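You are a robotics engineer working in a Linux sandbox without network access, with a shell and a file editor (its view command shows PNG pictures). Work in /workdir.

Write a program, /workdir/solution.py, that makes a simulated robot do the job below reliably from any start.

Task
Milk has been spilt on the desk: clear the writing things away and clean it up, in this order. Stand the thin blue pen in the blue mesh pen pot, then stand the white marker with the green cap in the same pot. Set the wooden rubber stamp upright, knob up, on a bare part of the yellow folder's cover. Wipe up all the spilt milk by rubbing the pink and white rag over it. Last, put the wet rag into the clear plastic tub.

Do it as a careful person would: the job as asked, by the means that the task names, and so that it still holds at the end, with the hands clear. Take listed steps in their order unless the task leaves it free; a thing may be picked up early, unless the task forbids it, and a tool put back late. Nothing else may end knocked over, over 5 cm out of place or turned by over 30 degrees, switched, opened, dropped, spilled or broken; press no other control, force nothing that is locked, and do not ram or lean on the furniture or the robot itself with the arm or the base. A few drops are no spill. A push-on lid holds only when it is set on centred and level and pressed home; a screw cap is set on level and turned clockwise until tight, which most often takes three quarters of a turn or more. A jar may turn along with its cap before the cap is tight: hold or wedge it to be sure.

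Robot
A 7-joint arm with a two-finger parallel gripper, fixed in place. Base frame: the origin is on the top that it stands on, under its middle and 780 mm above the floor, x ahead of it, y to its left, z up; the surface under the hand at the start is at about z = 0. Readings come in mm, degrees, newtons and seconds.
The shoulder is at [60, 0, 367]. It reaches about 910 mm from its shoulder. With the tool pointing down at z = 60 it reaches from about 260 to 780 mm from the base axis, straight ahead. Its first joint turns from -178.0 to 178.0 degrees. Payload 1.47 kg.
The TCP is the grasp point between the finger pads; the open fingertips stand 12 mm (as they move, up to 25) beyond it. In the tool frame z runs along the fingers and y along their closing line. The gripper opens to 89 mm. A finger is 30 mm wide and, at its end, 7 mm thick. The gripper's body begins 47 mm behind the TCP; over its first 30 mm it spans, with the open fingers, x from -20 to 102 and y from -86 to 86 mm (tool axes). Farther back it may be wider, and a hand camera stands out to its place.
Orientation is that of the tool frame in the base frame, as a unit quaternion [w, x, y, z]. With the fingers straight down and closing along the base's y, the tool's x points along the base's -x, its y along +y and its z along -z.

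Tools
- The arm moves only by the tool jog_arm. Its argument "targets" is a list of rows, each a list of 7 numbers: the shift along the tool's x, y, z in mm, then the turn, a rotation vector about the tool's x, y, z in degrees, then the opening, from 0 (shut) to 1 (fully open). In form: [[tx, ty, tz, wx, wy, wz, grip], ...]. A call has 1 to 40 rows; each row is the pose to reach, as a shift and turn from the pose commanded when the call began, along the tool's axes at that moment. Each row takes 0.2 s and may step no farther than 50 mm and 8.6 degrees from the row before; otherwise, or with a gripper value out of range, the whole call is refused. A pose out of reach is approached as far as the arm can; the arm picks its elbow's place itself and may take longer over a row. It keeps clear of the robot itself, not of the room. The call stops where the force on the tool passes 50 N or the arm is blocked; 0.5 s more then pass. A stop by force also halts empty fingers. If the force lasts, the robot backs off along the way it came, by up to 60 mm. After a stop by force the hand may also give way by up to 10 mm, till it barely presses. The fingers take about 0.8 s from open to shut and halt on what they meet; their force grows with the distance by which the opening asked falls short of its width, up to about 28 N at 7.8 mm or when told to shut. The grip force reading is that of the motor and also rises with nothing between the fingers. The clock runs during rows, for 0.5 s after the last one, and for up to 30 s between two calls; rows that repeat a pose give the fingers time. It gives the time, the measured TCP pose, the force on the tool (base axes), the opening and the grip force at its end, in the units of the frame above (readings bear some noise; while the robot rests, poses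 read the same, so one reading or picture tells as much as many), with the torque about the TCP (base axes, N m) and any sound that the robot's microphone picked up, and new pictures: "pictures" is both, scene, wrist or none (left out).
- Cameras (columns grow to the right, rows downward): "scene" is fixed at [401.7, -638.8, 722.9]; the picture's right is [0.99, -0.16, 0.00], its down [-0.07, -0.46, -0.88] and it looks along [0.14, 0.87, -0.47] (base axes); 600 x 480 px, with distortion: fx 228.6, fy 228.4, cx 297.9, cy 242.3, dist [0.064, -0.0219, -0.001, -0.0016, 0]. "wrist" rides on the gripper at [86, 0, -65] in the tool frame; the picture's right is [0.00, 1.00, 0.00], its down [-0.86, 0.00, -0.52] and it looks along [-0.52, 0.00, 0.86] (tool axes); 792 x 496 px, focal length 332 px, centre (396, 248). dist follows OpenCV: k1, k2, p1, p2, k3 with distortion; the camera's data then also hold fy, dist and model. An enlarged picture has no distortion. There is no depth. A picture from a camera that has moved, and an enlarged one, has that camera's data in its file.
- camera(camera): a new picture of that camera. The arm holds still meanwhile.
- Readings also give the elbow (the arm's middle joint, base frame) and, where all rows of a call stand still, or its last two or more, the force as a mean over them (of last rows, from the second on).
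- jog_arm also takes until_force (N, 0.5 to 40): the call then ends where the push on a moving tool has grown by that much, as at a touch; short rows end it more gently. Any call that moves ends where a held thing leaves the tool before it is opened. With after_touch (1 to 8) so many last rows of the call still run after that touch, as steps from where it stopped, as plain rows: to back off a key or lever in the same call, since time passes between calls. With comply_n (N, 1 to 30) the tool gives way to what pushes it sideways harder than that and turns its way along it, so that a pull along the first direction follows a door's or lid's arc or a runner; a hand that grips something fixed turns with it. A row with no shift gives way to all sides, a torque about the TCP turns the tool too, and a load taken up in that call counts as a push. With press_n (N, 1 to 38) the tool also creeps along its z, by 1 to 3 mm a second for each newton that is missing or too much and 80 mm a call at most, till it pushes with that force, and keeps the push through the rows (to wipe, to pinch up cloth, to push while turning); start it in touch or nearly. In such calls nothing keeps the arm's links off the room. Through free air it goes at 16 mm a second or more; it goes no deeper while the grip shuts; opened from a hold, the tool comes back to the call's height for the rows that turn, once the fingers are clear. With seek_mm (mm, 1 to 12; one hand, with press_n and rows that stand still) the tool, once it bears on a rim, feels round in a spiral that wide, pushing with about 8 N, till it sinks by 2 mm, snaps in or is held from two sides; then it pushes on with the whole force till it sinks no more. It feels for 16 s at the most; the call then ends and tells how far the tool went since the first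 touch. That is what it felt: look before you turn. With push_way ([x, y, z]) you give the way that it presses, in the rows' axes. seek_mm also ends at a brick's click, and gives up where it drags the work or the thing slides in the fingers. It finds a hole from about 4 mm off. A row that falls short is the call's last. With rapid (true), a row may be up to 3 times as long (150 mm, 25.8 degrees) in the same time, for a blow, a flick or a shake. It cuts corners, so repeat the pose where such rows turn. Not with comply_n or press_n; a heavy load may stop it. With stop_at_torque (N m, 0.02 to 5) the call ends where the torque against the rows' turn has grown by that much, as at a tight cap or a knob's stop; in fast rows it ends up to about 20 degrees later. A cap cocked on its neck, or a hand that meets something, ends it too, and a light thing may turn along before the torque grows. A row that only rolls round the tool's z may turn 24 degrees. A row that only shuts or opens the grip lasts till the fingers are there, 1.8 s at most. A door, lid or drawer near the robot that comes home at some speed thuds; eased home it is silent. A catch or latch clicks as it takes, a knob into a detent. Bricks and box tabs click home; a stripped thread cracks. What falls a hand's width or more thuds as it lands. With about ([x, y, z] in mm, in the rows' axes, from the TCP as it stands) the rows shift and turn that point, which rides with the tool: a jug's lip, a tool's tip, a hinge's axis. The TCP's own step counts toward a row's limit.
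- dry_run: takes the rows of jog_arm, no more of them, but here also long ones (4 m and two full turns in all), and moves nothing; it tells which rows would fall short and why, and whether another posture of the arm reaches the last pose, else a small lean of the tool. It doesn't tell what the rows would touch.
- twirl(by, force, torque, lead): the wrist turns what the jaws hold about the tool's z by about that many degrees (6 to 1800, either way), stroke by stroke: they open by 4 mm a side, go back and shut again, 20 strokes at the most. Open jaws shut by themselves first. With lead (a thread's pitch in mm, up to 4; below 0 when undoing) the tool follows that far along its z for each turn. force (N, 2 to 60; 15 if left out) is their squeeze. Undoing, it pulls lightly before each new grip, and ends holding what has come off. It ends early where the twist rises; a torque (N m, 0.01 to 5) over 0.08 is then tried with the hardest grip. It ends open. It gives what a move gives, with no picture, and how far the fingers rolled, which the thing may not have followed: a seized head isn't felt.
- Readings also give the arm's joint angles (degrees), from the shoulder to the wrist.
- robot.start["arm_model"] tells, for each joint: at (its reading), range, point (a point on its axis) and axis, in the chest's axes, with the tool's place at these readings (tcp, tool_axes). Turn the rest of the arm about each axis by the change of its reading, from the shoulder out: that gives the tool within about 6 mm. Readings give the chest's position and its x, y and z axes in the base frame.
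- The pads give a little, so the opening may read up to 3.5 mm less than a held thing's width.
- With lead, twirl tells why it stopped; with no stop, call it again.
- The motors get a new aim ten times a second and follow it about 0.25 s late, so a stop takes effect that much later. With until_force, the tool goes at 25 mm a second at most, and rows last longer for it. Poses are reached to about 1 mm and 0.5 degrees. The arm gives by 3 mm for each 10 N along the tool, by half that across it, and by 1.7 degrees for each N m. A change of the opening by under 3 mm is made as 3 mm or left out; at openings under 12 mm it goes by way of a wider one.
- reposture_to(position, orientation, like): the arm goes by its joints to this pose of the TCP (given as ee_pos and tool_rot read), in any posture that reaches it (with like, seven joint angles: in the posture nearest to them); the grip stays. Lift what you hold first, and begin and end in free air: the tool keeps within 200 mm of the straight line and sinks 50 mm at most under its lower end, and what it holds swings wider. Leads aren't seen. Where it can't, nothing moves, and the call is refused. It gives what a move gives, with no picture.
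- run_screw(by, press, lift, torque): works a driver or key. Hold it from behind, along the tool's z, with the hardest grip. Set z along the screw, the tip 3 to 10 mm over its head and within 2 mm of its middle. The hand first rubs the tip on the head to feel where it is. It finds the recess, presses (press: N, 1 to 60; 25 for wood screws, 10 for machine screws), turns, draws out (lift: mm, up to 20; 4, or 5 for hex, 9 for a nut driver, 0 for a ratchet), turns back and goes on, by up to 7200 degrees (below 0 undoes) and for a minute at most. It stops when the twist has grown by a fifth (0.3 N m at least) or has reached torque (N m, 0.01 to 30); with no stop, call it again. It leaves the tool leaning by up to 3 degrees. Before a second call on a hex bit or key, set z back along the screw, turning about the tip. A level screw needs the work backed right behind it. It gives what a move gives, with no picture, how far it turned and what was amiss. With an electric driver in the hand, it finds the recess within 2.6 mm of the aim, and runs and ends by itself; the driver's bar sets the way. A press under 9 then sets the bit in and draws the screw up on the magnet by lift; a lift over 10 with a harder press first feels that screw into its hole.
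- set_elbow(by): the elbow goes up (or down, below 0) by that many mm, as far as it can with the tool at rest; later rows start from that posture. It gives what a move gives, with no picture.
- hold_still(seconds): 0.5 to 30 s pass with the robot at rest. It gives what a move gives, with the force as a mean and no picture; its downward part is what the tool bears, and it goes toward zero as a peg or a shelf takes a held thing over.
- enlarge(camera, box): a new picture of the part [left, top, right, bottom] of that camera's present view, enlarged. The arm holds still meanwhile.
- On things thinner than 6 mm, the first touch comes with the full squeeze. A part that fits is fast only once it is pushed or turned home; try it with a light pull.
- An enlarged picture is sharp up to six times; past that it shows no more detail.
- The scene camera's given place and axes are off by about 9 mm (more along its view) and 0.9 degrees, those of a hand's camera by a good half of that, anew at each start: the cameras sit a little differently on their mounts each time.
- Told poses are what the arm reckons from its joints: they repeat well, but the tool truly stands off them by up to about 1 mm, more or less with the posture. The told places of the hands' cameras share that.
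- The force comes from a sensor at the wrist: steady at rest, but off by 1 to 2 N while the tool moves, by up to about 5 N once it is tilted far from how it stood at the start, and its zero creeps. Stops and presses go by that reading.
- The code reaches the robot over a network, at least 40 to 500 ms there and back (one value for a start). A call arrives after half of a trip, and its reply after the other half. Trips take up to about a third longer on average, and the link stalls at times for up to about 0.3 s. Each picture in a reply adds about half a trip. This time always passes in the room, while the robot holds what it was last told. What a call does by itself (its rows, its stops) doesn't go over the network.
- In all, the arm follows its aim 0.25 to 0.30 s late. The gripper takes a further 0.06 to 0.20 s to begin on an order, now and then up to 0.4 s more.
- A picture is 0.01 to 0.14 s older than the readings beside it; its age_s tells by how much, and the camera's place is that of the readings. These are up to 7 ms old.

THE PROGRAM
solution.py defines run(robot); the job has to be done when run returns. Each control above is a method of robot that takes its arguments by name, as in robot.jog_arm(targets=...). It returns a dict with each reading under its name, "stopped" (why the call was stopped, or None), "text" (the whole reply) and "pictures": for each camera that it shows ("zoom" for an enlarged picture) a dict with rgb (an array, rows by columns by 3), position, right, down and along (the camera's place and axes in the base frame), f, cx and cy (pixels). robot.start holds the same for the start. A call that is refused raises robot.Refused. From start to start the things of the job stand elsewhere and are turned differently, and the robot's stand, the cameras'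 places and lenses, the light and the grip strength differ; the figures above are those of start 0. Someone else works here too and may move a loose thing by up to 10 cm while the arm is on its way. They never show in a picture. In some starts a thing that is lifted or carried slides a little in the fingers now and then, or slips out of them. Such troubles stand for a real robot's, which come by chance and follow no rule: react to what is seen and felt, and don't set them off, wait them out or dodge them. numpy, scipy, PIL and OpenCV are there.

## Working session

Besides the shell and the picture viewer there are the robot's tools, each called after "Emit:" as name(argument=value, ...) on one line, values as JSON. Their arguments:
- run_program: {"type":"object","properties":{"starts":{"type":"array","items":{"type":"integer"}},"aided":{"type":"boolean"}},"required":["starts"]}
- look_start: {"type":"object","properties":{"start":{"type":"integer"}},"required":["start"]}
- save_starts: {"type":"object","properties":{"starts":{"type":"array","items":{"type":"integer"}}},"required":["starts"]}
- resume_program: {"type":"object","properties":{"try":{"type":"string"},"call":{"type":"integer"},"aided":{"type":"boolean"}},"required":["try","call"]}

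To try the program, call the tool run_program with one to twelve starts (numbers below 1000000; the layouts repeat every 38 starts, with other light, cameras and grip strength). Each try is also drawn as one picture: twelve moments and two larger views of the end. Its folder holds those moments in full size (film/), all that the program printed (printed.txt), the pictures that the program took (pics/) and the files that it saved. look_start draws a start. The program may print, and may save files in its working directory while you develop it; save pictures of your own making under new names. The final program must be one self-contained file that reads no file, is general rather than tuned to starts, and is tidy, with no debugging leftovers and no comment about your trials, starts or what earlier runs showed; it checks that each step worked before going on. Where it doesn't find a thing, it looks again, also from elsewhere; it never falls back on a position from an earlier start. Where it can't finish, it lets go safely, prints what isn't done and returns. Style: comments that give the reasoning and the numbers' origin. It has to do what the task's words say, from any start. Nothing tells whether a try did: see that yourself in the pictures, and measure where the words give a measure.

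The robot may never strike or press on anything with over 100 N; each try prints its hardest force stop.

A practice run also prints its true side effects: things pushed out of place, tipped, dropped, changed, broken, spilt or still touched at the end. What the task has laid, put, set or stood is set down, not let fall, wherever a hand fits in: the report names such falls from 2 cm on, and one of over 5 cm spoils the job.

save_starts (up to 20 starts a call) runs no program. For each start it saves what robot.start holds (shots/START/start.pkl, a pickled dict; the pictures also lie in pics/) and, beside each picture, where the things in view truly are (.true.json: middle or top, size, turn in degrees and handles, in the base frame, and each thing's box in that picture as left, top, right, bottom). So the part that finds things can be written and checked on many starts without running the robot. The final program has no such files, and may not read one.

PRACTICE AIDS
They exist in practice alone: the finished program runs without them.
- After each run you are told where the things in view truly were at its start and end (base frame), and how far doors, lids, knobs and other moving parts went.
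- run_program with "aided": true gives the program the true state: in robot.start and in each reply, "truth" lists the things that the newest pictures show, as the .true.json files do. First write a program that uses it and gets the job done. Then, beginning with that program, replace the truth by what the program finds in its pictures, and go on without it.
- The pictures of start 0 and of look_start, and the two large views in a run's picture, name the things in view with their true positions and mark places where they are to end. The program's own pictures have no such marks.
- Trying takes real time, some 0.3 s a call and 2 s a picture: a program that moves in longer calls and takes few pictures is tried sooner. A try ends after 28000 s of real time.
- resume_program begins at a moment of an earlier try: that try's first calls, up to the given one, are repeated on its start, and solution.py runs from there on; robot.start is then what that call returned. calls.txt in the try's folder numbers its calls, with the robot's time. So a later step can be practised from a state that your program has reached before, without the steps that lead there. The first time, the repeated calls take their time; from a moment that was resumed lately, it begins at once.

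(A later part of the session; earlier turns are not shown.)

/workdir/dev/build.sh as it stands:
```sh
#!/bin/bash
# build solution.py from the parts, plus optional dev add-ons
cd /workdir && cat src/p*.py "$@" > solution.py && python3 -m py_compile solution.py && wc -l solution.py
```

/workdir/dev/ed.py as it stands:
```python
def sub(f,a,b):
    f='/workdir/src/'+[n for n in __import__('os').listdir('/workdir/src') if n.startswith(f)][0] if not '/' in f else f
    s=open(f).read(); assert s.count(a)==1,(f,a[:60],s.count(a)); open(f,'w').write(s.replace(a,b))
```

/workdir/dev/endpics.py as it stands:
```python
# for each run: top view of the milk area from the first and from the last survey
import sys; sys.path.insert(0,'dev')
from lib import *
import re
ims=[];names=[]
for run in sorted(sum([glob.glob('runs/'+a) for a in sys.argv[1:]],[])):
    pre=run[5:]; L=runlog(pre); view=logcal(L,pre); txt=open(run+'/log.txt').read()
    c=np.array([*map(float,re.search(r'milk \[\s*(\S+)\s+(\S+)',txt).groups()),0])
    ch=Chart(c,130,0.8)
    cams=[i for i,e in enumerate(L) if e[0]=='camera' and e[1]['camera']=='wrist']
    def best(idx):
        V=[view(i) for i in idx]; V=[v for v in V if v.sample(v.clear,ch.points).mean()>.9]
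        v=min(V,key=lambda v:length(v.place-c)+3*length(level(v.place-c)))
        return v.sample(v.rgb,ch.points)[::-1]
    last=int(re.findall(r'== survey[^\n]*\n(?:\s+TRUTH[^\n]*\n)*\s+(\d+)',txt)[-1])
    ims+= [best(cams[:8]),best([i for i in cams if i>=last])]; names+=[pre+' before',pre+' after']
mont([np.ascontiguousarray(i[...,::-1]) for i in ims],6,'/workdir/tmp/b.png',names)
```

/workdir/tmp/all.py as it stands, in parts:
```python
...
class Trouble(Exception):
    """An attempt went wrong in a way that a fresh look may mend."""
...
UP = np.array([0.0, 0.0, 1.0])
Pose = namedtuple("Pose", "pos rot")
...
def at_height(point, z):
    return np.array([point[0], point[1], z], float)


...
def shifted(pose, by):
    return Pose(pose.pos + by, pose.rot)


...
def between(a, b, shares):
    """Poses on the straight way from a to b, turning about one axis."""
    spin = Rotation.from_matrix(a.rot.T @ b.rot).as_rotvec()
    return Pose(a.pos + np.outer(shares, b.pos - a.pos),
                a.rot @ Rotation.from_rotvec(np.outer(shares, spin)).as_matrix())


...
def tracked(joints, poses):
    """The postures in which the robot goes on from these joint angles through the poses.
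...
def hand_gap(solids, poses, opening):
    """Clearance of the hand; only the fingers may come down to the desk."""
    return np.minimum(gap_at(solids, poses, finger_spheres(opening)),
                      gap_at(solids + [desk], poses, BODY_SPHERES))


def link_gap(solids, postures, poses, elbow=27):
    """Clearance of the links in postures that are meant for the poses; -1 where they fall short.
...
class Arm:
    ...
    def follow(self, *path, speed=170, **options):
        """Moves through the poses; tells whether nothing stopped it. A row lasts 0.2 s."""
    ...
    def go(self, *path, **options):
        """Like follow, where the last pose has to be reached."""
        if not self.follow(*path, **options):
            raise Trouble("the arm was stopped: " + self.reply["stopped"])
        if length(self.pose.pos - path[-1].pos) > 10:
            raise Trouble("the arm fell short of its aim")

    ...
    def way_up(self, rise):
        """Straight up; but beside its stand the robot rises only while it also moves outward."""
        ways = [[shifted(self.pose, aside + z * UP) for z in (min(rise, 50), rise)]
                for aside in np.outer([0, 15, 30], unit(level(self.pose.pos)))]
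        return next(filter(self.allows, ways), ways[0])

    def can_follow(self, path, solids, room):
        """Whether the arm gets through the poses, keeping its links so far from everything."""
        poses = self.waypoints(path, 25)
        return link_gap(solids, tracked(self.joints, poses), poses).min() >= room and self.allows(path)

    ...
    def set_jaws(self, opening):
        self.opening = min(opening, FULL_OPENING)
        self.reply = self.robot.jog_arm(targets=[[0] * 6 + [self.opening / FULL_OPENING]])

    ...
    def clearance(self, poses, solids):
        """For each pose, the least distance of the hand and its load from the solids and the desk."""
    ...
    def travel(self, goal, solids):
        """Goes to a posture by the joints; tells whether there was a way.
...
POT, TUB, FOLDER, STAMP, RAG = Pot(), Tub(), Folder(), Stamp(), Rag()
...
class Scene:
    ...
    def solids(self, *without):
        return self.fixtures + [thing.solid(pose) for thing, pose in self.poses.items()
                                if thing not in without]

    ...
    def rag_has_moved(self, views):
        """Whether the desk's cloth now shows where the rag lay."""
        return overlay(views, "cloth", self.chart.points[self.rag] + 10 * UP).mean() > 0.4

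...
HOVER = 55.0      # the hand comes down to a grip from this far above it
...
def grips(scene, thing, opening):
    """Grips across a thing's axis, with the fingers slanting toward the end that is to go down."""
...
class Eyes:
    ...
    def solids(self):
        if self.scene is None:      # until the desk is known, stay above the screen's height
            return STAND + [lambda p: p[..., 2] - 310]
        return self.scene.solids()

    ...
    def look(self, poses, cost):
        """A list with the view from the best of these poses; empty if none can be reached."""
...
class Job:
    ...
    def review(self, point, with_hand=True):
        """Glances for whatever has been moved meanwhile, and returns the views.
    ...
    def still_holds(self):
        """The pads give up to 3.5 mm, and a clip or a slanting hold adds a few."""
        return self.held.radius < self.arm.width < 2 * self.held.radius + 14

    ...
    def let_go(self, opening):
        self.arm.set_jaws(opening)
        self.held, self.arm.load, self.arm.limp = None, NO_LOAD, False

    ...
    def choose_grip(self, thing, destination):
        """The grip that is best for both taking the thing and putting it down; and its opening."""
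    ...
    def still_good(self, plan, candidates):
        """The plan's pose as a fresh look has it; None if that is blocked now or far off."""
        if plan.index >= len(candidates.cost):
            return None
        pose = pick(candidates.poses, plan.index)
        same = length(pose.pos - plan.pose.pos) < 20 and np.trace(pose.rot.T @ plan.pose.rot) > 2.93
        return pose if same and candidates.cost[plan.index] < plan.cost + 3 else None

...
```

```bash
cd /workdir && cp -r src bak/src05 && python3 - <<'E'
import sys; sys.path.insert(0,'/workdir/dev')
from ed import sub
sub('p2','''    def carry(self, plan, rise, solids):''','''    def come_over(self, plan, rise, height, solids):
        """Goes straight over a plan's pose: up at `height` if it can, else at least by `rise`."""
        above = between(shifted(plan.pose, rise * UP),
                        Pose(at_height(plan.pose.pos, height), plan.pose.rot), np.linspace(0, 1, 6))
        postures = tracked(plan.joints, above)
        room = np.minimum(link_gap(solids, postures, above), self.clearance(above, solids))
        return any(self.travel(joints, solids) and self.can_follow([plan.pose], solids, 0)
                   for joints in postures[np.minimum.accumulate(room) > 0][-1:]) \\
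            or self.travel(plan.joints, solids)

    def carry(self, plan, rise, solids):''')
sub('p8','''    def take(self, thing, destination):
        arm, scene = self.arm, self.scene
        plan, opening = self.choose_grip(thing, destination)
        arm.set_jaws(opening)
        if not arm.travel(plan.joints, scene.solids()):
            raise Trouble(f"there is no way to the {thing.name}")
        self.review(plan.pose.pos)
        pose = self.still_good(plan, grips(scene, thing, opening))
        if pose is None:
            raise Trouble(f"the pot has come into the way of the {thing.name}")
        arm.go(shifted(pose, HOVER * UP))
''','''    def reach_for(self, thing, plan, opening):
        """Brings the hand to just over a grip, and gives the views of its last look.

        Something may be put in the way at any time. So the hand first stops above all loose
        things (the pen stands 145 mm high in the pot), looks, and feels its way down from there.
        """
        arm, scene = self.arm, self.scene
        arm.set_jaws(opening)
        if not arm.come_over(plan, HOVER, 185, scene.solids()):
            raise Trouble(f"there is no way to the {thing.name}")
        for _ in range(2):
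            views = self.review(plan.pose.pos)
            if hand_gap(scene.solids(thing, FOLDER), plan.pose, opening) < 0:
                raise Trouble(f"something has come into the way of the {thing.name}")
            arm.go(shifted(plan.pose, HOVER * UP), until_force=5)
        return views

    def take(self, thing, destination):
        arm, scene = self.arm, self.scene
        plan, opening = self.choose_grip(thing, destination)
        pose = plan.pose
        self.reach_for(thing, plan, opening)
''')
sub('p8','''        arm.set_jaws(opening)
        if not options or not arm.travel(options[0].joints, scene.solids()):
            raise Trouble("the rag can't be reached")
        pose = options[0].pose
        for height in (HOVER, 0):
            arm.follow(shifted(pose, height * UP), until_force=12)
            if scene.rag_has_moved(self.review(pose.pos)):
                raise Trouble("the rag is no longer where it was")
''','''        if not options:
            raise Trouble("the rag can't be reached")
        pose = options[0].pose
        self.check_rag(self.reach_for(RAG, options[0], opening))
        arm.follow(pose, until_force=12)
        self.check_rag(self.review(pose.pos))
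''')
sub('p8','''    def pinch_rag(self):''','''    def check_rag(self, views):
        if self.scene.rag_has_moved(views):
            raise Trouble("the rag is no longer where it was")

    def pinch_rag(self):''')
sub('p9','''        if self.held is not None and not self.still_holds():
            self.let_go(max(arm.width + 15, 25))
        # From 290 mm on, even a pen that hangs by its end clears what stands in the pot.
        rise = (220 if self.held is None else 290) - arm.pose.pos[2]
        if rise > 0:
            arm.follow(*arm.way_up(rise), speed=90)
''','''        for _ in range(2):      # the load may also slip out on the way up
            if self.held is not None and not self.still_holds():
                self.let_go(max(arm.width + 15, 25))
            # From 290 mm on, even a pen that hangs by its end clears what stands in the pot.
            rise = (220 if self.held is None else 290) - arm.pose.pos[2]
            if rise > 5:
                arm.follow(*arm.way_up(rise), speed=90)
''')
sub('p9','attempts=6','attempts=8')
E
dev/build.sh dev/x_log.py
for s in 221 214; do grep -n "Trying\|^== take\|^== pinch\|left the tool" runs/020_start$s/log.txt | cut -c1-110 | sed 's/  */ /g' | grep -v "Trying again: the arm"; done; grep -h -B4 "left the tool" runs/0{19,20}_*/log.txt | grep -A3 "TRUTH" | grep "TRUTH" | cut -c1-100 | sed 's/  */ /g'; python3 dev/endpics.py '020_*'
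```

```text
2429 solution.py
29:== take pen 
43:Trying again: the pen isn't in the fingers
71:== take pen 
86: 60 t105 jog_arm 4 [ 508.9 -486.2 83.4] F[-0.3 -0.5 0.8] w0.0 stopped in row 4: the held thing left t
115:== take pen 
130: 91 t155 jog_arm 4 [ 510.2 -484.1 81.5] F[-0.5 -0.2 0.4] w0.0 stopped in row 4: the held thing left 
159:== take pen 
220:== take marker 
285:== take stamp 
307: 226 t365 jog_arm 24 [ 339.9 -177.8 158. ] F[-0.8 -1.3 0.5] w0.0 stopped in row 8: the held thing left
343:== take stamp 
412:== pinch_rag 
29:== take pen 
51: 35 t57 jog_arm 24 [748.3 -43.4 242.9] F[0.5 0.3 0.2] w0.0 stopped in row 8: the held thing left the too
78:== take pen 
141:== take marker 
156: 115 t178 jog_arm 4 [719.9 82.7 84.6] F[-0.3 0.4 -0.1] w0.0 stopped in row 4: the held thing left the
185:== take marker 
249:== take stamp 
311:== pinch_rag 
 TRUTH marker pen [490.0, -498.0, 65.0] -> [491.0, -503.0, 10.0]
 TRUTH rubber stamp [296.0, -380.0, 94.0] -> [532.0, -287.0, 40.0]
 TRUTH pen [827.0, -61.0, 60.0] -> [802.0, -115.0, 4.0]
 TRUTH marker pen [698.0, 37.0, 9.0] -> [705.0, 46.0, 9.0]
 TRUTH marker pen [262.0, 455.0, 64.0] -> [258.0, 454.0, 10.0]
 TRUTH pen [524.0, -528.0, 5.0] -> [522.0, -524.0, 5.0]
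 TRUTH pen [522.0, -524.0, 5.0] -> [526.0, -520.0, 4.0]
 TRUTH rubber stamp [185.0, -144.0, 93.0] -> [278.0, -138.0, 16.0]
```

View /workdir/tmp/b.png

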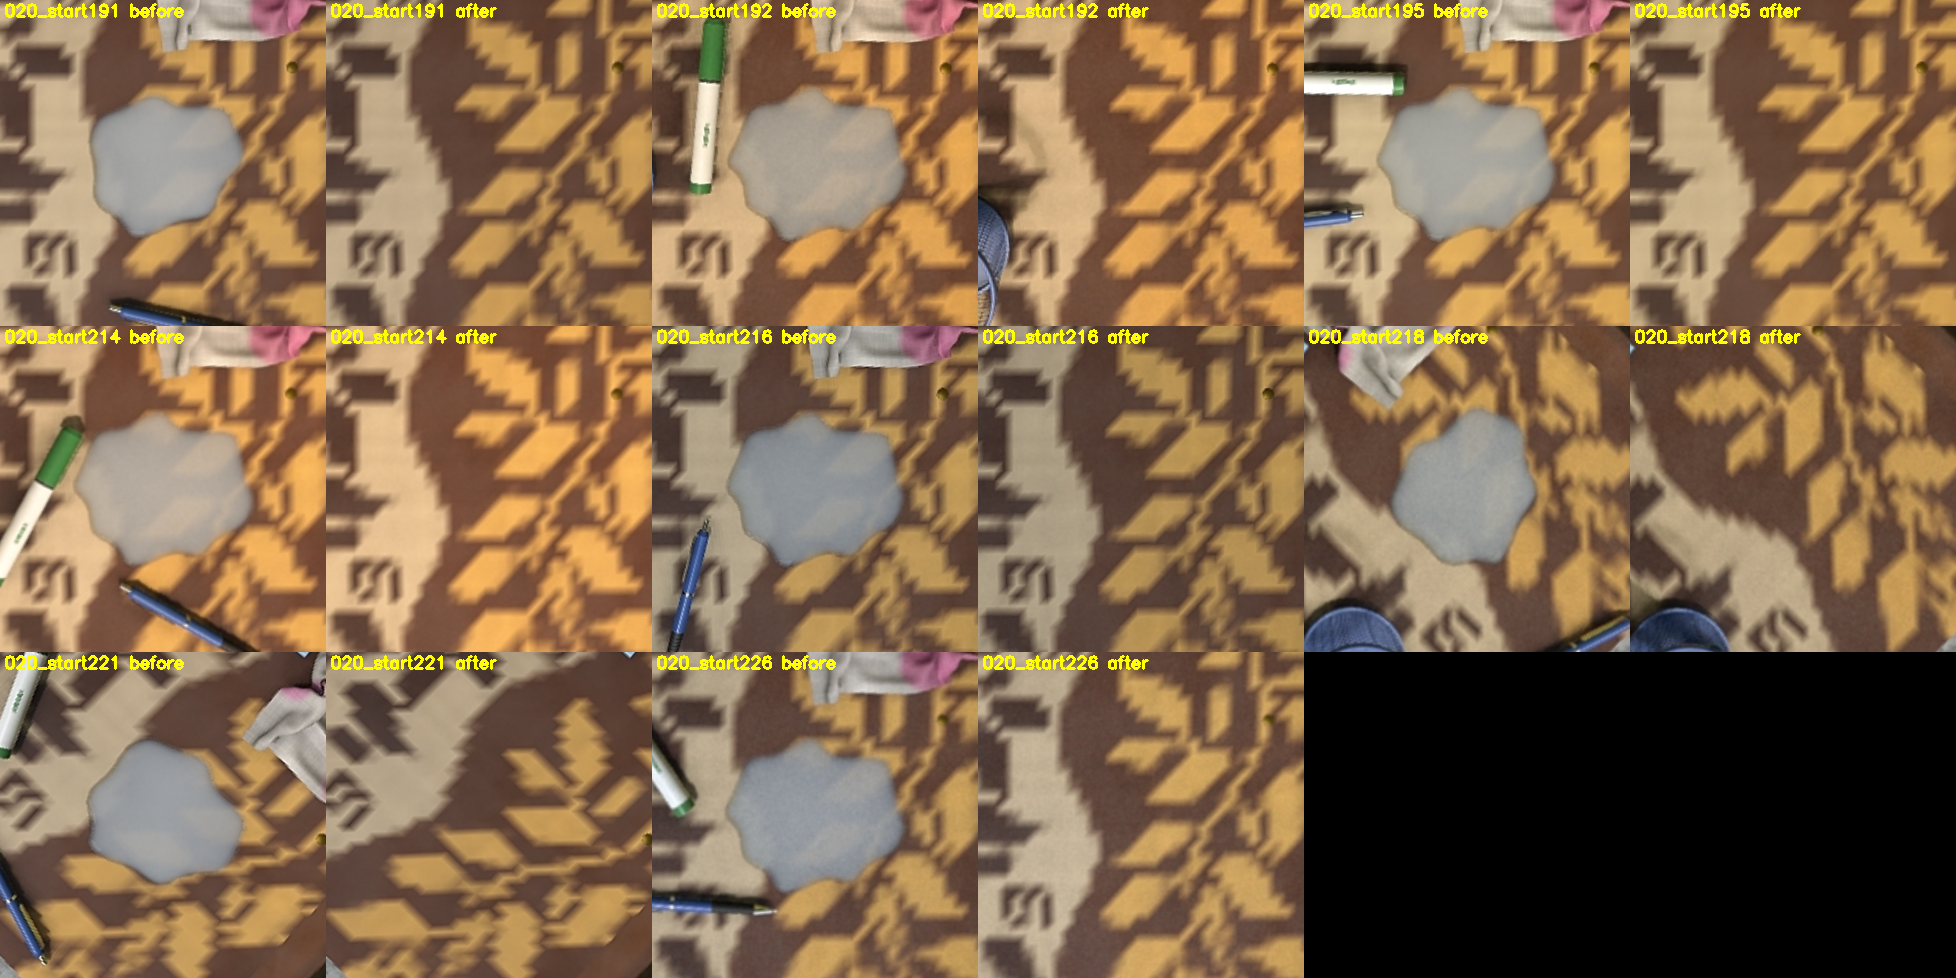

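```bash
cd /workdir; ls; ls runs | tail -20; wc -l src/*.py solution.py
```

```text
__pycache__
bak
dev
pics
runs
shots
solution.py
src
start0
tmp
017_start94
017_start96
017_start99
018_start111
019_start154
019_start155
019_start156
019_start159
019_start160
019_start162
019_start171
019_start187
020_start191
020_start192
020_start195
020_start214
020_start216
020_start218
020_start221
020_start226
   403 src/p1_geometry.py
   220 src/p2_arm.py
   242 src/p3_view.py
   302 src/p4_find.py
   302 src/p5_scene.py
   236 src/p6_plan.py
   204 src/p7_eyes.py
   307 src/p8_job.py
    65 src/p9_run.py
  2429 solution.py
  4710 total
```

```bash
cd /workdir; dev/build.sh dev/x_log.py; python -c "import ast;ast.parse(open('solution.py').read())"; cat src/p8_job.py src/p9_run.py
```

```text
2429 solution.py


# ----------------------------------------------------------------------------------
# The job
# ----------------------------------------------------------------------------------

class Job:
    def __init__(self, robot):
        self.robot, self.arm = robot, Arm(robot)
        self.eyes = Eyes(robot, self.arm)
        self.stale = True       # whether the desk has to be surveyed before going on
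        self.held = None        # the thing in the fingers, and its pose in tool axes
        self.grip = None
        self.missed = {}        # where each thing has last been missed
        self.rubbed = np.False_     # where the rag has been over the desk both ways
        self.rubs, self.wiped = 0, False

    @property
    def scene(self):
        return self.eyes.scene

    def review(self, point, with_hand=True):
        """Glances for whatever has been moved meanwhile, and returns the views.

        The fixed camera often shows what the fingers hide. If a survey has put a thing that
        seemed gone back at the same place, the survey is believed from then on.
        """
        scene, close, fixed = self.scene, [self.eyes.snap()] if with_hand else [], self.eyes.watched(point)
        for thing, pose in list(scene.poses.items()):
            believed = thing in self.missed and length(self.missed[thing] - pose.pos) < 4
            if believed or thing in scene.lost or not scene.has_moved(thing, close, fixed):
                continue
            if not (thing is POT and scene.follow_pot(close + fixed, fixed)):
                self.missed[thing] = pose.pos
                raise Trouble(f"the {thing.name} is no longer where it was")
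        return close + fixed

    def need(self, *things):
        for thing in things:
            if thing in self.scene.lost:
                raise Trouble(f"the {thing.name} is nowhere to be seen")
        if self.scene.milk is None:
            raise Trouble("no spilt milk is to be seen")

    # Holding

    def hold(self, thing, grip):
        """Notes what is held. Shutting has drawn its axis into the plane between the pads."""
        axis = grip.rot[:, 2] * [1, 0, 1]
        self.held, self.grip = thing, Pose(grip.pos * [1, 0, 1], frame(axis, grip.rot[:, 1]))
        self.arm.load = carried(self.grip, thing.spheres)

    def still_holds(self):
        """The pads give up to 3.5 mm, and a clip or a slanting hold adds a few."""
        return self.held.radius < self.arm.width < 2 * self.held.radius + 14

    def check_held(self):
        if not self.still_holds():
            raise Trouble(f"the {self.held.name} isn't in the fingers")

    def let_go(self, opening):
        self.arm.set_jaws(opening)
        self.held, self.arm.load, self.arm.limp = None, NO_LOAD, False

    def measure_grip(self, views):
        """Sees whether the held thing has swung about the closing line, or slid, between the pads."""
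        thing, tool, grip = self.held, self.arm.pose, self.grip
        if thing is RAG:
            return
        views = [view.showing_load() for view in views]
        self.scene.prepare(thing, views)
        axis = grip.rot[:, 2]
        place = ((fingertip(0) - 8) * UP - grip.pos) @ axis
        pinched = grip.pos + place * axis

        def doubt(poses):
            """One view can't tell depth: the axis stays between the pads, and small changes are likelier."""
            local = compose(invert(tool), poses)
            seen_from_thing = apply(local.rot.mT, pinched - local.pos)
            return (0.004 * (np.abs(seen_from_thing[:, 2] - place) + angle_between(local.rot[..., 2], axis))
                    + 0.005 * length(level(seen_from_thing)) ** 2)

        reach = 24 if thing is STAMP else 60
        swing, along = combinations(np.arange(-66.0, 67, 2), np.arange(-reach, reach + 1, 4))
        turns = turn([0, 1, 0], swing)
        starts = Pose(pinched + apply(turns, np.outer(along - place, axis)), turns @ grip.rot)
        found = fit(thing, compose(tool, starts), views,
                    freedoms([[2], [0.7], [2]] * tool.rot.T, [2 * tool.rot[:, 1]]), doubt=doubt)
        # It has to beat the unchanged grip clearly, given the cameras' remaining error of 2 mm.
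        now, errors = compose(tool, grip), np.stack(combinations(*[[-2, 0, 2]] * 3), -1)
        unchanged = score(thing, spread(now.pos + errors, now.rot[None]), views).max()
        if found.score > max(unchanged + 0.13, thing.sure - 0.15):
            self.hold(thing, compose(invert(tool), found.pose))

    # Pen, marker and stamp

    def choose_grip(self, thing, destination):
        """The grip that is best for both taking the thing and putting it down; and its opening."""
        scene, choices = self.scene, []
        for margin, cost in ((22, 0.0), (13, 1.5)):
            opening = 2 * thing.radius + margin
            options = plans(grips(scene, thing, opening), HOVER, scene.solids(), self.arm.joints)
            for plan in options[:3]:
                grip = compose(invert(plan.pose), scene.poses[thing])
                ends = plans(destination(scene, thing, grip, opening), thing.rise, scene.solids(),
                             plan.joints, 90)
                if ends:
                    choices.append((cost + plan.cost + 0.5 * ends[0].cost, plan, opening))
            if choices and min(choice[0] for choice in choices) < 5:
                break
        if not choices:
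            raise Trouble(f"the {thing.name} can't be reached")
        return min(choices, key=lambda choice: choice[0])[1:]

    def still_good(self, plan, candidates):
        """The plan's pose as a fresh look has it; None if that is blocked now or far off."""
        if plan.index >= len(candidates.cost):
            return None
        pose = pick(candidates.poses, plan.index)
        same = length(pose.pos - plan.pose.pos) < 20 and np.trace(pose.rot.T @ plan.pose.rot) > 2.93
        return pose if same and candidates.cost[plan.index] < plan.cost + 3 else None

    def reach_for(self, thing, plan, opening):
        """Brings the hand to just over a grip, and gives the views of its last look.

        Something may be put in the way at any time. So the hand first stops above all loose
        things (the pen stands 145 mm high in the pot), looks, and feels its way down from there.
        """
        arm, scene = self.arm, self.scene
        arm.set_jaws(opening)
        if not arm.come_over(plan, HOVER, 185, scene.solids()):
            raise Trouble(f"there is no way to the {thing.name}")
        for _ in range(2):
            views = self.review(plan.pose.pos)
            if hand_gap(scene.solids(thing, FOLDER), plan.pose, opening) < 0:
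                raise Trouble(f"something has come into the way of the {thing.name}")
            arm.go(shifted(plan.pose, HOVER * UP), until_force=5)
        return views

    def take(self, thing, destination):
        arm, scene = self.arm, self.scene
        plan, opening = self.choose_grip(thing, destination)
        pose = plan.pose
        self.reach_for(thing, plan, opening)
        lies_low = pose.pos[2] - tip_drop(pose.rot, opening) < scene.ground(thing) + 1.5
        if arm.touch_down(pose, 3 if lies_low else 0) > 5:
            raise Trouble(f"the fingers met something over the {thing.name}")
        arm.set_jaws(0)
        scene.earlier.pop(thing, None)
        self.hold(thing, compose(invert(arm.pose), scene.poses.pop(thing)))
        self.check_held()
        arm.go(*arm.way_up(HOVER), speed=90)
        self.check_held()
        self.measure_grip(self.review(arm.pose.pos))

    def bring_over(self, destination, target, opening):
        """Carries the held thing over its place, and gives the pose to sink to."""
        arm, scene, thing = self.arm, self.scene, self.held
        for _ in range(4):
            options = plans(destination(scene, thing, self.grip, opening), thing.rise, scene.solids(),
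                            arm.joints, 90)
            if not options:
                if target is not None:      # to be taken up again by another grip
                    self.set_aside()
                raise Trouble(f"the {thing.name} can't be put down as it was held")
            plan = self.eyes.in_plain_view(options, thing.rise)
            if not arm.carry(plan, thing.rise, scene.solids()):
                raise Trouble(f"there is no way to carry the {thing.name}")
            self.check_held()
            self.measure_grip(self.review(plan.pose.pos))
            pose = self.still_good(plan, destination(scene, thing, self.grip, opening))
            if pose is not None:
                arm.go(shifted(pose, thing.rise * UP))
                return pose
        raise Trouble(f"the {thing.name} doesn't come to rest over its place")

    def release(self, target, opening, rise):
        """Lets go and draws back, once the fixed camera shows that the target is still there."""
        arm, scene = self.arm, self.scene
        self.check_held()
        if target is not None:      # the hand's camera is too close now to make it out
            aimed_at = scene.poses[target].pos
            self.review(aimed_at, with_hand=False)
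            if length(scene.poses[target].pos - aimed_at) > 15:
                raise Trouble(f"the {target.name} has moved away")
        if self.held is not RAG:
            scene.poses[self.held] = compose(arm.pose, self.grip)
        self.let_go(opening)
        arm.go(shifted(arm.pose, rise * UP), speed=65)
        arm.set_jaws(FULL_OPENING)

    def put(self, destination, target=None):
        opening = 2 * self.held.radius + 20
        if not self.arm.set_down(self.bring_over(destination, target, opening)):
            raise Trouble(f"the {self.held.name} doesn't touch down where it should")
        self.release(target, opening, 70)

    def place(self, thing, destination, target, arrived):
        """Takes a thing to its place, unless it is there already, and looks whether it stays."""
        scene = self.scene
        if self.held is None:
            if arrived(thing):
                return
            self.take(thing, destination)
        self.put(destination, target)
        views = self.eyes.look_at(at_height(scene.poses[thing].pos, 60))
        seen = [each for each in RIGID if each in (target, thing) and views and scene.search(each, views)]
        if thing not in seen or not arrived(thing):
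            raise Trouble(f"the {thing.name} isn't seen where it belongs")

    def stand_pen(self):
        self.need(PEN, POT)
        self.place(PEN, into_pot, POT, self.scene.in_pot)

    def stand_marker(self):
        self.need(MARKER, POT)
        self.place(MARKER, into_pot, POT, self.scene.in_pot)

    def set_stamp(self):
        self.need(STAMP)
        self.place(STAMP, onto_cover, FOLDER, self.scene.on_bare_cover)

    # Rag and milk

    def check_rag(self, views):
        if self.scene.rag_has_moved(views):
            raise Trouble("the rag is no longer where it was")

    def pinch_rag(self):
        """Gathers a fold between the fingers and lifts the rag until it hangs free."""
        arm, scene, opening = self.arm, self.scene, 70.0
        if scene.rag is None:
            raise Trouble("the rag is nowhere to be seen")
        options = plans(pinches(scene, opening), HOVER, scene.solids(), arm.joints)
        if not options:
            raise Trouble("the rag can't be reached")
        pose = options[0].pose
        self.check_rag(self.reach_for(RAG, options[0], opening))
        arm.follow(pose, until_force=12)
        self.check_rag(self.review(pose.pos))
        arm.set_jaws(0)
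        self.held, arm.load, arm.limp = RAG, RAG.spheres, True
        self.check_held()
        arm.go(shifted(arm.pose, RAG.rise * UP), speed=90)
        self.check_held()

    def lay_rag(self, destination, target=None):
        """Lowers the hanging rag slowly, so that it folds up under the fingers."""
        pose = self.bring_over(destination, target, 40.0)
        self.arm.go(shifted(pose, 60 * UP), speed=50)
        self.arm.follow(pose, until_force=6)
        self.release(target, 40.0, 110)

    def rub(self, wet):
        """Lands the rag beside the wet, and rubs it over in two zigzags that cross."""
        arm, scene, chart = self.arm, self.scene, self.scene.chart
        sweep = Sweep(scene, chart.grown(wet, 10), arm.joints)
        landing, joints = sweep.landing(wet)
        if not arm.travel(joints, scene.solids()):
            raise Trouble("there is no way to the spill")
        self.check_held()
        self.review(sweep.hub)
        if length(sweep.landing(wet)[0] - landing) > 1:      # something has come into the way
            return
        arm.go(shifted(sweep.poses(landing), 38 * UP), speed=60)
        arm.touch_down(shifted(sweep.poses(landing), 2 * UP), 3)
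        crossed = True
        for angle in bearing(sweep.hub) + np.array([0, 90]):
            self.check_held()
            self.review(sweep.hub)
            path = sweep.strokes(angle)
            arm.wipe(sweep.poses(path), scene.solids())
            crossed = crossed & chart.swept(path, 18)      # the rag cleans about 25 mm to each side
        # Whether its fringe has cleaned what the fingers can't get to is left to the eye.
        self.rubbed = self.rubbed | (crossed if (crossed & wet).sum() > 0.2 * wet.sum() else wet)
        arm.go(shifted(arm.pose, RAG.rise * UP), speed=90)
        self.check_held()

    def wipe_milk(self):
        """A thin film hardly shows: all of the spill is rubbed, and after that whatever still shows."""
        self.need()
        scene = self.scene
        while not self.wiped:
            wet = self.eyes.look_for_milk()
            scene.milk = scene.milk | wet
            wet |= scene.chart.opened(scene.milk & ~self.rubbed, 3)
            if not wet.any():
                self.wiped = True
            elif self.rubs == 10:
                raise Trouble("some milk is left")
            else:
                if self.held is None:
                    self.pinch_rag()
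                self.rubs += 1
                self.rub(wet)

    def stow_rag(self):
        self.need(TUB)
        scene = self.scene
        if self.held is None:
            if scene.rag_in_tub(scene.survey):
                return
            self.pinch_rag()
        self.lay_rag(into_tub, TUB)
        views = self.eyes.look_at(scene.poses[TUB].pos + 30 * UP)
        if not (views and scene.search(TUB, views) and scene.rag_in_tub(views)):
            raise Trouble("the rag isn't seen in the tub")

    # Mending what went wrong

    def recover(self):
        """Gets the hand up and clear, with whatever it truly holds, ready for a fresh survey."""
        arm = self.arm
        self.stale = True
        for _ in range(2):      # the load may also slip out on the way up
            if self.held is not None and not self.still_holds():
                self.let_go(max(arm.width + 15, 25))
            # From 290 mm on, even a pen that hangs by its end clears what stands in the pot.
            rise = (220 if self.held is None else 290) - arm.pose.pos[2]
            if rise > 5:
                arm.follow(*arm.way_up(rise), speed=90)
        if self.held is None:
            arm.set_jaws(FULL_OPENING)

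    def persist(self, step, attempts=8):
        """Tries a step until it has been seen to work; tells whether it did.

        A picture that shows too little can upset the arithmetic; that calls for a new look too.
        """
        for _ in range(attempts):
            try:
                if self.stale:
                    self.eyes.survey(self.held)
                    self.stale = False
                step()
                return True
            except (Trouble, self.robot.Refused, ValueError, LookupError, cv2.error) as trouble:
                print(f"Trying again: {trouble}")
                self.recover()
        return False

    def set_aside(self):
        """Empties the hand onto the free desk."""
        if self.held is RAG:
            self.lay_rag(rag_aside)
        elif self.held is not None:
            self.put(aside)

    def give_up(self):
        """Leaves the hand empty and clear. A wet rag is best left in the tub."""
        if self.held is RAG and self.rubs:
            self.persist(self.stow_rag, 2)
        if self.held is not None:
            self.persist(self.set_aside, 3)


def run(robot):
    job = Job(robot)
    steps = [("stand the pen in the pot", job.stand_pen),
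             ("stand the marker in the pot", job.stand_marker),
             ("set the stamp on the folder", job.set_stamp),
             ("wipe up the milk", job.wipe_milk),
             ("put the rag into the tub", job.stow_rag)]
    # The second round begins with a fresh survey, and acts only where something no longer holds.
    for _ in range(2):
        job.stale = True
        for number, (_, step) in enumerate(steps):
            if not job.persist(step):
                job.give_up()
                print("Not done: " + "; ".join(words for words, _ in steps[number:]))
                return
    print("The job is done.")
```

```bash
cd /workdir; cat src/p2_arm.py
```

```text
# ----------------------------------------------------------------------------------
# Moving the arm
# ----------------------------------------------------------------------------------

# The robot's own stand, measured in wrist pictures: a raised plate on a round foot,
# the arm's column, and a pole behind it.
STAND = [block(np.array([0.0, 53.0, 82.0]), np.eye(3), np.array([135.0, 176.0, 16.0])),
         drum(np.zeros(3), 115, 70), drum(SHOULDER, 64, 112), drum(SHOULDER, 55, 300),
         drum(np.array([-104.0, 179.0]), 35, 1200)]
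NO_LOAD = np.zeros((0, 4))
GIVE = 0.3      # mm for each newton, as stated for the arm


class Arm:
    """The robot's tools, spoken to in base-frame poses and in millimetres of opening."""

    def __init__(self, robot):
        self.robot = robot
        self.reply = robot.start
        self.opening = FULL_OPENING      # as last asked
        self.load = NO_LOAD              # spheres round the held thing, in tool axes
        self.limp = False                # whether they hang straight down instead
        self.idle_force = 0.0            # what the sensor last read upward in free air

    @property
    def pose(self):
        w, x, y, z = self.reply["tool_rot"]
        return Pose(np.array(self.reply["ee_pos"], float),
                    Rotation.from_quat([x, y, z, w]).as_matrix())

    @property
    def joints(self):
        return np.array(self.reply["joint angles"], float)

    @property
    def width(self):
        return self.reply["gripper_width"]

    def waypoints(self, path, step, step_angle=7.0):
        """Poses along straight lines from here through the path, at most a step apart."""
        legs = []
        for a, b in zip([self.pose, *path], path):
            angle = math.degrees(Rotation.from_matrix(a.rot.T @ b.rot).magnitude())
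            count = max(1, math.ceil(max(length(b.pos - a.pos) / step, angle / step_angle)))
            legs.append(between(a, b, np.arange(1, count + 1) / count))
        return Pose(*map(np.concatenate, zip(*legs)))

    def rows(self, origin, poses):
        local = compose(invert(origin), poses)
        return np.column_stack([local.pos, Rotation.from_matrix(local.rot).as_rotvec(degrees=True),
                                np.full(len(local.pos), self.opening / FULL_OPENING)]).tolist()

    def follow(self, *path, speed=170, **options):
        """Moves through the poses; tells whether nothing stopped it. A row lasts 0.2 s."""
        origin, poses = self.pose, self.waypoints(path, 0.2 * speed)
        for begin in range(0, len(poses.pos), 40):
            part = pick(poses, slice(begin, begin + 40))
            self.reply = self.robot.jog_arm(targets=self.rows(origin, part), **options)
            if self.reply["stopped"]:
                return False
            origin = pick(part, -1)
        return True

    def go(self, *path, **options):
        """Like follow, where the last pose has to be reached."""
        if not self.follow(*path, **options):
            raise Trouble("the arm was stopped: " + self.reply["stopped"])
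        if length(self.pose.pos - path[-1].pos) > 10:
            raise Trouble("the arm fell short of its aim")

    def allows(self, path):
        """Whether the robot itself finds nothing against going through the poses."""
        rows = self.rows(self.pose, self.waypoints(path, 100, 30))
        return "would fall short" not in self.robot.dry_run(targets=rows)

    def way_up(self, rise):
        """Straight up; but beside its stand the robot rises only while it also moves outward."""
        ways = [[shifted(self.pose, aside + z * UP) for z in (min(rise, 50), rise)]
                for aside in np.outer([0, 15, 30], unit(level(self.pose.pos)))]
        return next(filter(self.allows, ways), ways[0])

    def can_follow(self, path, solids, room):
        """Whether the arm gets through the poses, keeping its links so far from everything."""
        poses = self.waypoints(path, 25)
        return link_gap(solids, tracked(self.joints, poses), poses).min() >= room and self.allows(path)

    def touch_down(self, pose, beyond):
        """Sinks to the pose, or a little beyond, until the fingers bear on something.

        The last millimetres go at 5 mm/s, since a stop takes effect 0.25 s late. Then the tool
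        rises again by as much as it has been bent. Returns how far above the pose it ends.
        """
        self.idle_force = self.rest()[2]
        if self.follow(shifted(pose, 4 * UP), speed=25, until_force=5):
            self.follow(shifted(pose, -beyond * UP), speed=5, until_force=3.5)
        push = self.rest()[2] - self.idle_force
        if push > 2:
            self.follow(shifted(self.pose, GIVE * (push - 0.5) * UP))
        return self.pose.pos[2] - pose.pos[2]

    def set_down(self, pose):
        """Lowers the load until it is borne; tells whether that is within 12 mm of the pose.

        The folders rest on a keyboard, whose keys begin to give at under 1 N. So little shows
        only at rest, where readings scatter by 0.12 N; the last stretch is therefore made in
        half millimetres, each ending in rows that stand still.
        """
        if not self.follow(shifted(pose, 12 * UP), speed=25, until_force=5):
            return False
        free = [self.rest(1.0)[2]]
        while self.pose.pos[2] > pose.pos[2] - 12 and len(free) < 60:
            step = self.rows(self.pose, pick(shifted(self.pose, -0.5 * UP), None))
            self.reply = self.robot.jog_arm(targets=4 * step)
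            force, limit = self.reply["ft_force"][2], np.median(free) + 0.35
            if self.reply["stopped"] or (force > limit and self.rest(1.0)[2] > limit):
                return True
            free.append(force)
        return False

    def wipe(self, poses, solids):
        """Slides the tips through the poses at their present height, pressing down with 6 N."""
        for begin in range(0, len(poses.pos), 18):
            part, here = pick(poses, slice(begin, begin + 18)), self.pose
            heights = here.pos[2] - tip_drop(here.rot, 0.0) + tip_drop(part.rot, 0.0)
            path = [Pose(at_height(pos, z), rot) for pos, rot, z in zip(*part, heights)]
            if not self.can_follow(path, solids, 3):
                raise Trouble("the arm would come too near to something while wiping")
            if not self.follow(*path, speed=125, press_n=max(6 + self.idle_force, 1.0),
                               push_way=(-UP @ here.rot).tolist()):
                raise Trouble("the arm was stopped: " + self.reply["stopped"])

    def set_jaws(self, opening):
        self.opening = min(opening, FULL_OPENING)
        self.reply = self.robot.jog_arm(targets=[[0] * 6 + [self.opening / FULL_OPENING]])

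    def rest(self, seconds=0.5):
        """Waits, and gives the mean force on the tool."""
        self.reply = self.robot.hold_still(seconds=seconds)
        return np.array(self.reply["ft_force"], float)

    def clearance(self, poses, solids):
        """For each pose, the least distance of the hand and its load from the solids and the desk."""
        solids = solids + [desk]
        clearance = gap_at(solids, poses, np.vstack([finger_spheres(self.width), BODY_SPHERES]))
        if len(self.load):
            riding = Pose(poses.pos, np.eye(3)) if self.limp else poses
            clearance = np.minimum(clearance, gap_at(solids, riding, self.load))
        return clearance

    def way_gap(self, postures, solids):
        """The least clearance of arm, hand and load as the joints go through the postures."""
        poses, links = forward(np.vstack([np.linspace(a, b, 16)
                                          for a, b in zip(postures, postures[1:])]))
        return min(*self.clearance(poses, solids), *gap(solids + [desk], links, LINK_RADII))

    def travel(self, goal, solids):
        """Goes to a posture by the joints; tells whether there was a way.

        Where need be, the shoulder lifts the hand over things, or the upper arm leans forward,
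        away from the pole, while the elbow lifts the hand.
        """
        start, ways = self.joints, [[self.joints, goal]]
        for size, (shoulder, elbow) in itertools.product((8, 16, 26, 38), ((-1, 0), (1, -1.3))):
            detour = size * np.array([0, shoulder, 0, elbow, 0, 0, 0])
            ways += [[start, start + share * (goal - start) + detour, goal]
                     for share in (0.5, 0.25, 0.75)]
            ways += [[start, start + detour, goal + detour, goal]]
        enough = min(30, self.way_gap([start, start], solids), self.way_gap([goal, goal], solids))
        best, best_gap = None, min(enough, 4) - 2
        for way in ways:
            clearance = self.way_gap(way, solids)
            if clearance > best_gap + (0 if best is None else 4):
                best, best_gap = way, clearance
            if best_gap > enough - 4:
                break
        return best is not None and all(self.take_posture(joints, solids) for joints in best[1:])

    def take_posture(self, joints, solids):
        """Turns all joints evenly. Where the robot refuses, its tool is led along the same curve."""
        path = list(map(Pose, *forward(np.linspace(self.joints, joints, 13)[1:])[0]))
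        x, y, z, w = Rotation.from_matrix(path[-1].rot).as_quat().tolist()
        try:
            self.reply = self.robot.reposture_to(position=path[-1].pos.tolist(),
                                                 orientation=[w, x, y, z], like=joints.tolist())
        except self.robot.Refused:
            if not self.can_follow(path, solids, 10):
                return False
            self.follow(*path)
        if self.reply["stopped"]:
            raise Trouble("the arm was stopped: " + self.reply["stopped"])
        return True

    def come_over(self, plan, rise, height, solids):
        """Goes straight over a plan's pose: up at `height` if it can, else at least by `rise`."""
        above = between(shifted(plan.pose, rise * UP),
                        Pose(at_height(plan.pose.pos, height), plan.pose.rot), np.linspace(0, 1, 6))
        postures = tracked(plan.joints, above)
        room = np.minimum(link_gap(solids, postures, above), self.clearance(above, solids))
        return any(self.travel(joints, solids) and self.can_follow([plan.pose], solids, 0)
                   for joints in postures[np.minimum.accumulate(room) > 0][-1:]) \
            or self.travel(plan.joints, solids)

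    def carry(self, plan, rise, solids):
        """Takes the load to `rise` over a plan's pose along straight lines, which keep it over the desk.

        It goes no higher than it must to pass everything by 18 mm. Where the arm can't follow
        such lines and then come down, it goes by the joints. Tells whether there was a way.
        """
        start, goal = self.pose, shifted(plan.pose, rise * UP)
        enough = min(18, self.clearance(start, solids), self.clearance(goal, solids)) - 2
        for height in max(start.pos[2], goal.pos[2]) + np.arange(0, 160, 25):
            path = [Pose(at_height(end.pos, height), end.rot) for end in (start, goal)] + [goal]
            if self.clearance(self.waypoints(path, 12), solids).min() >= enough:
                if not self.can_follow(path + [plan.pose], solids, 15):
                    break
                self.go(*path)
                return True
        return self.travel(plan.joints, solids) and self.can_follow([plan.pose], solids, 0)
```

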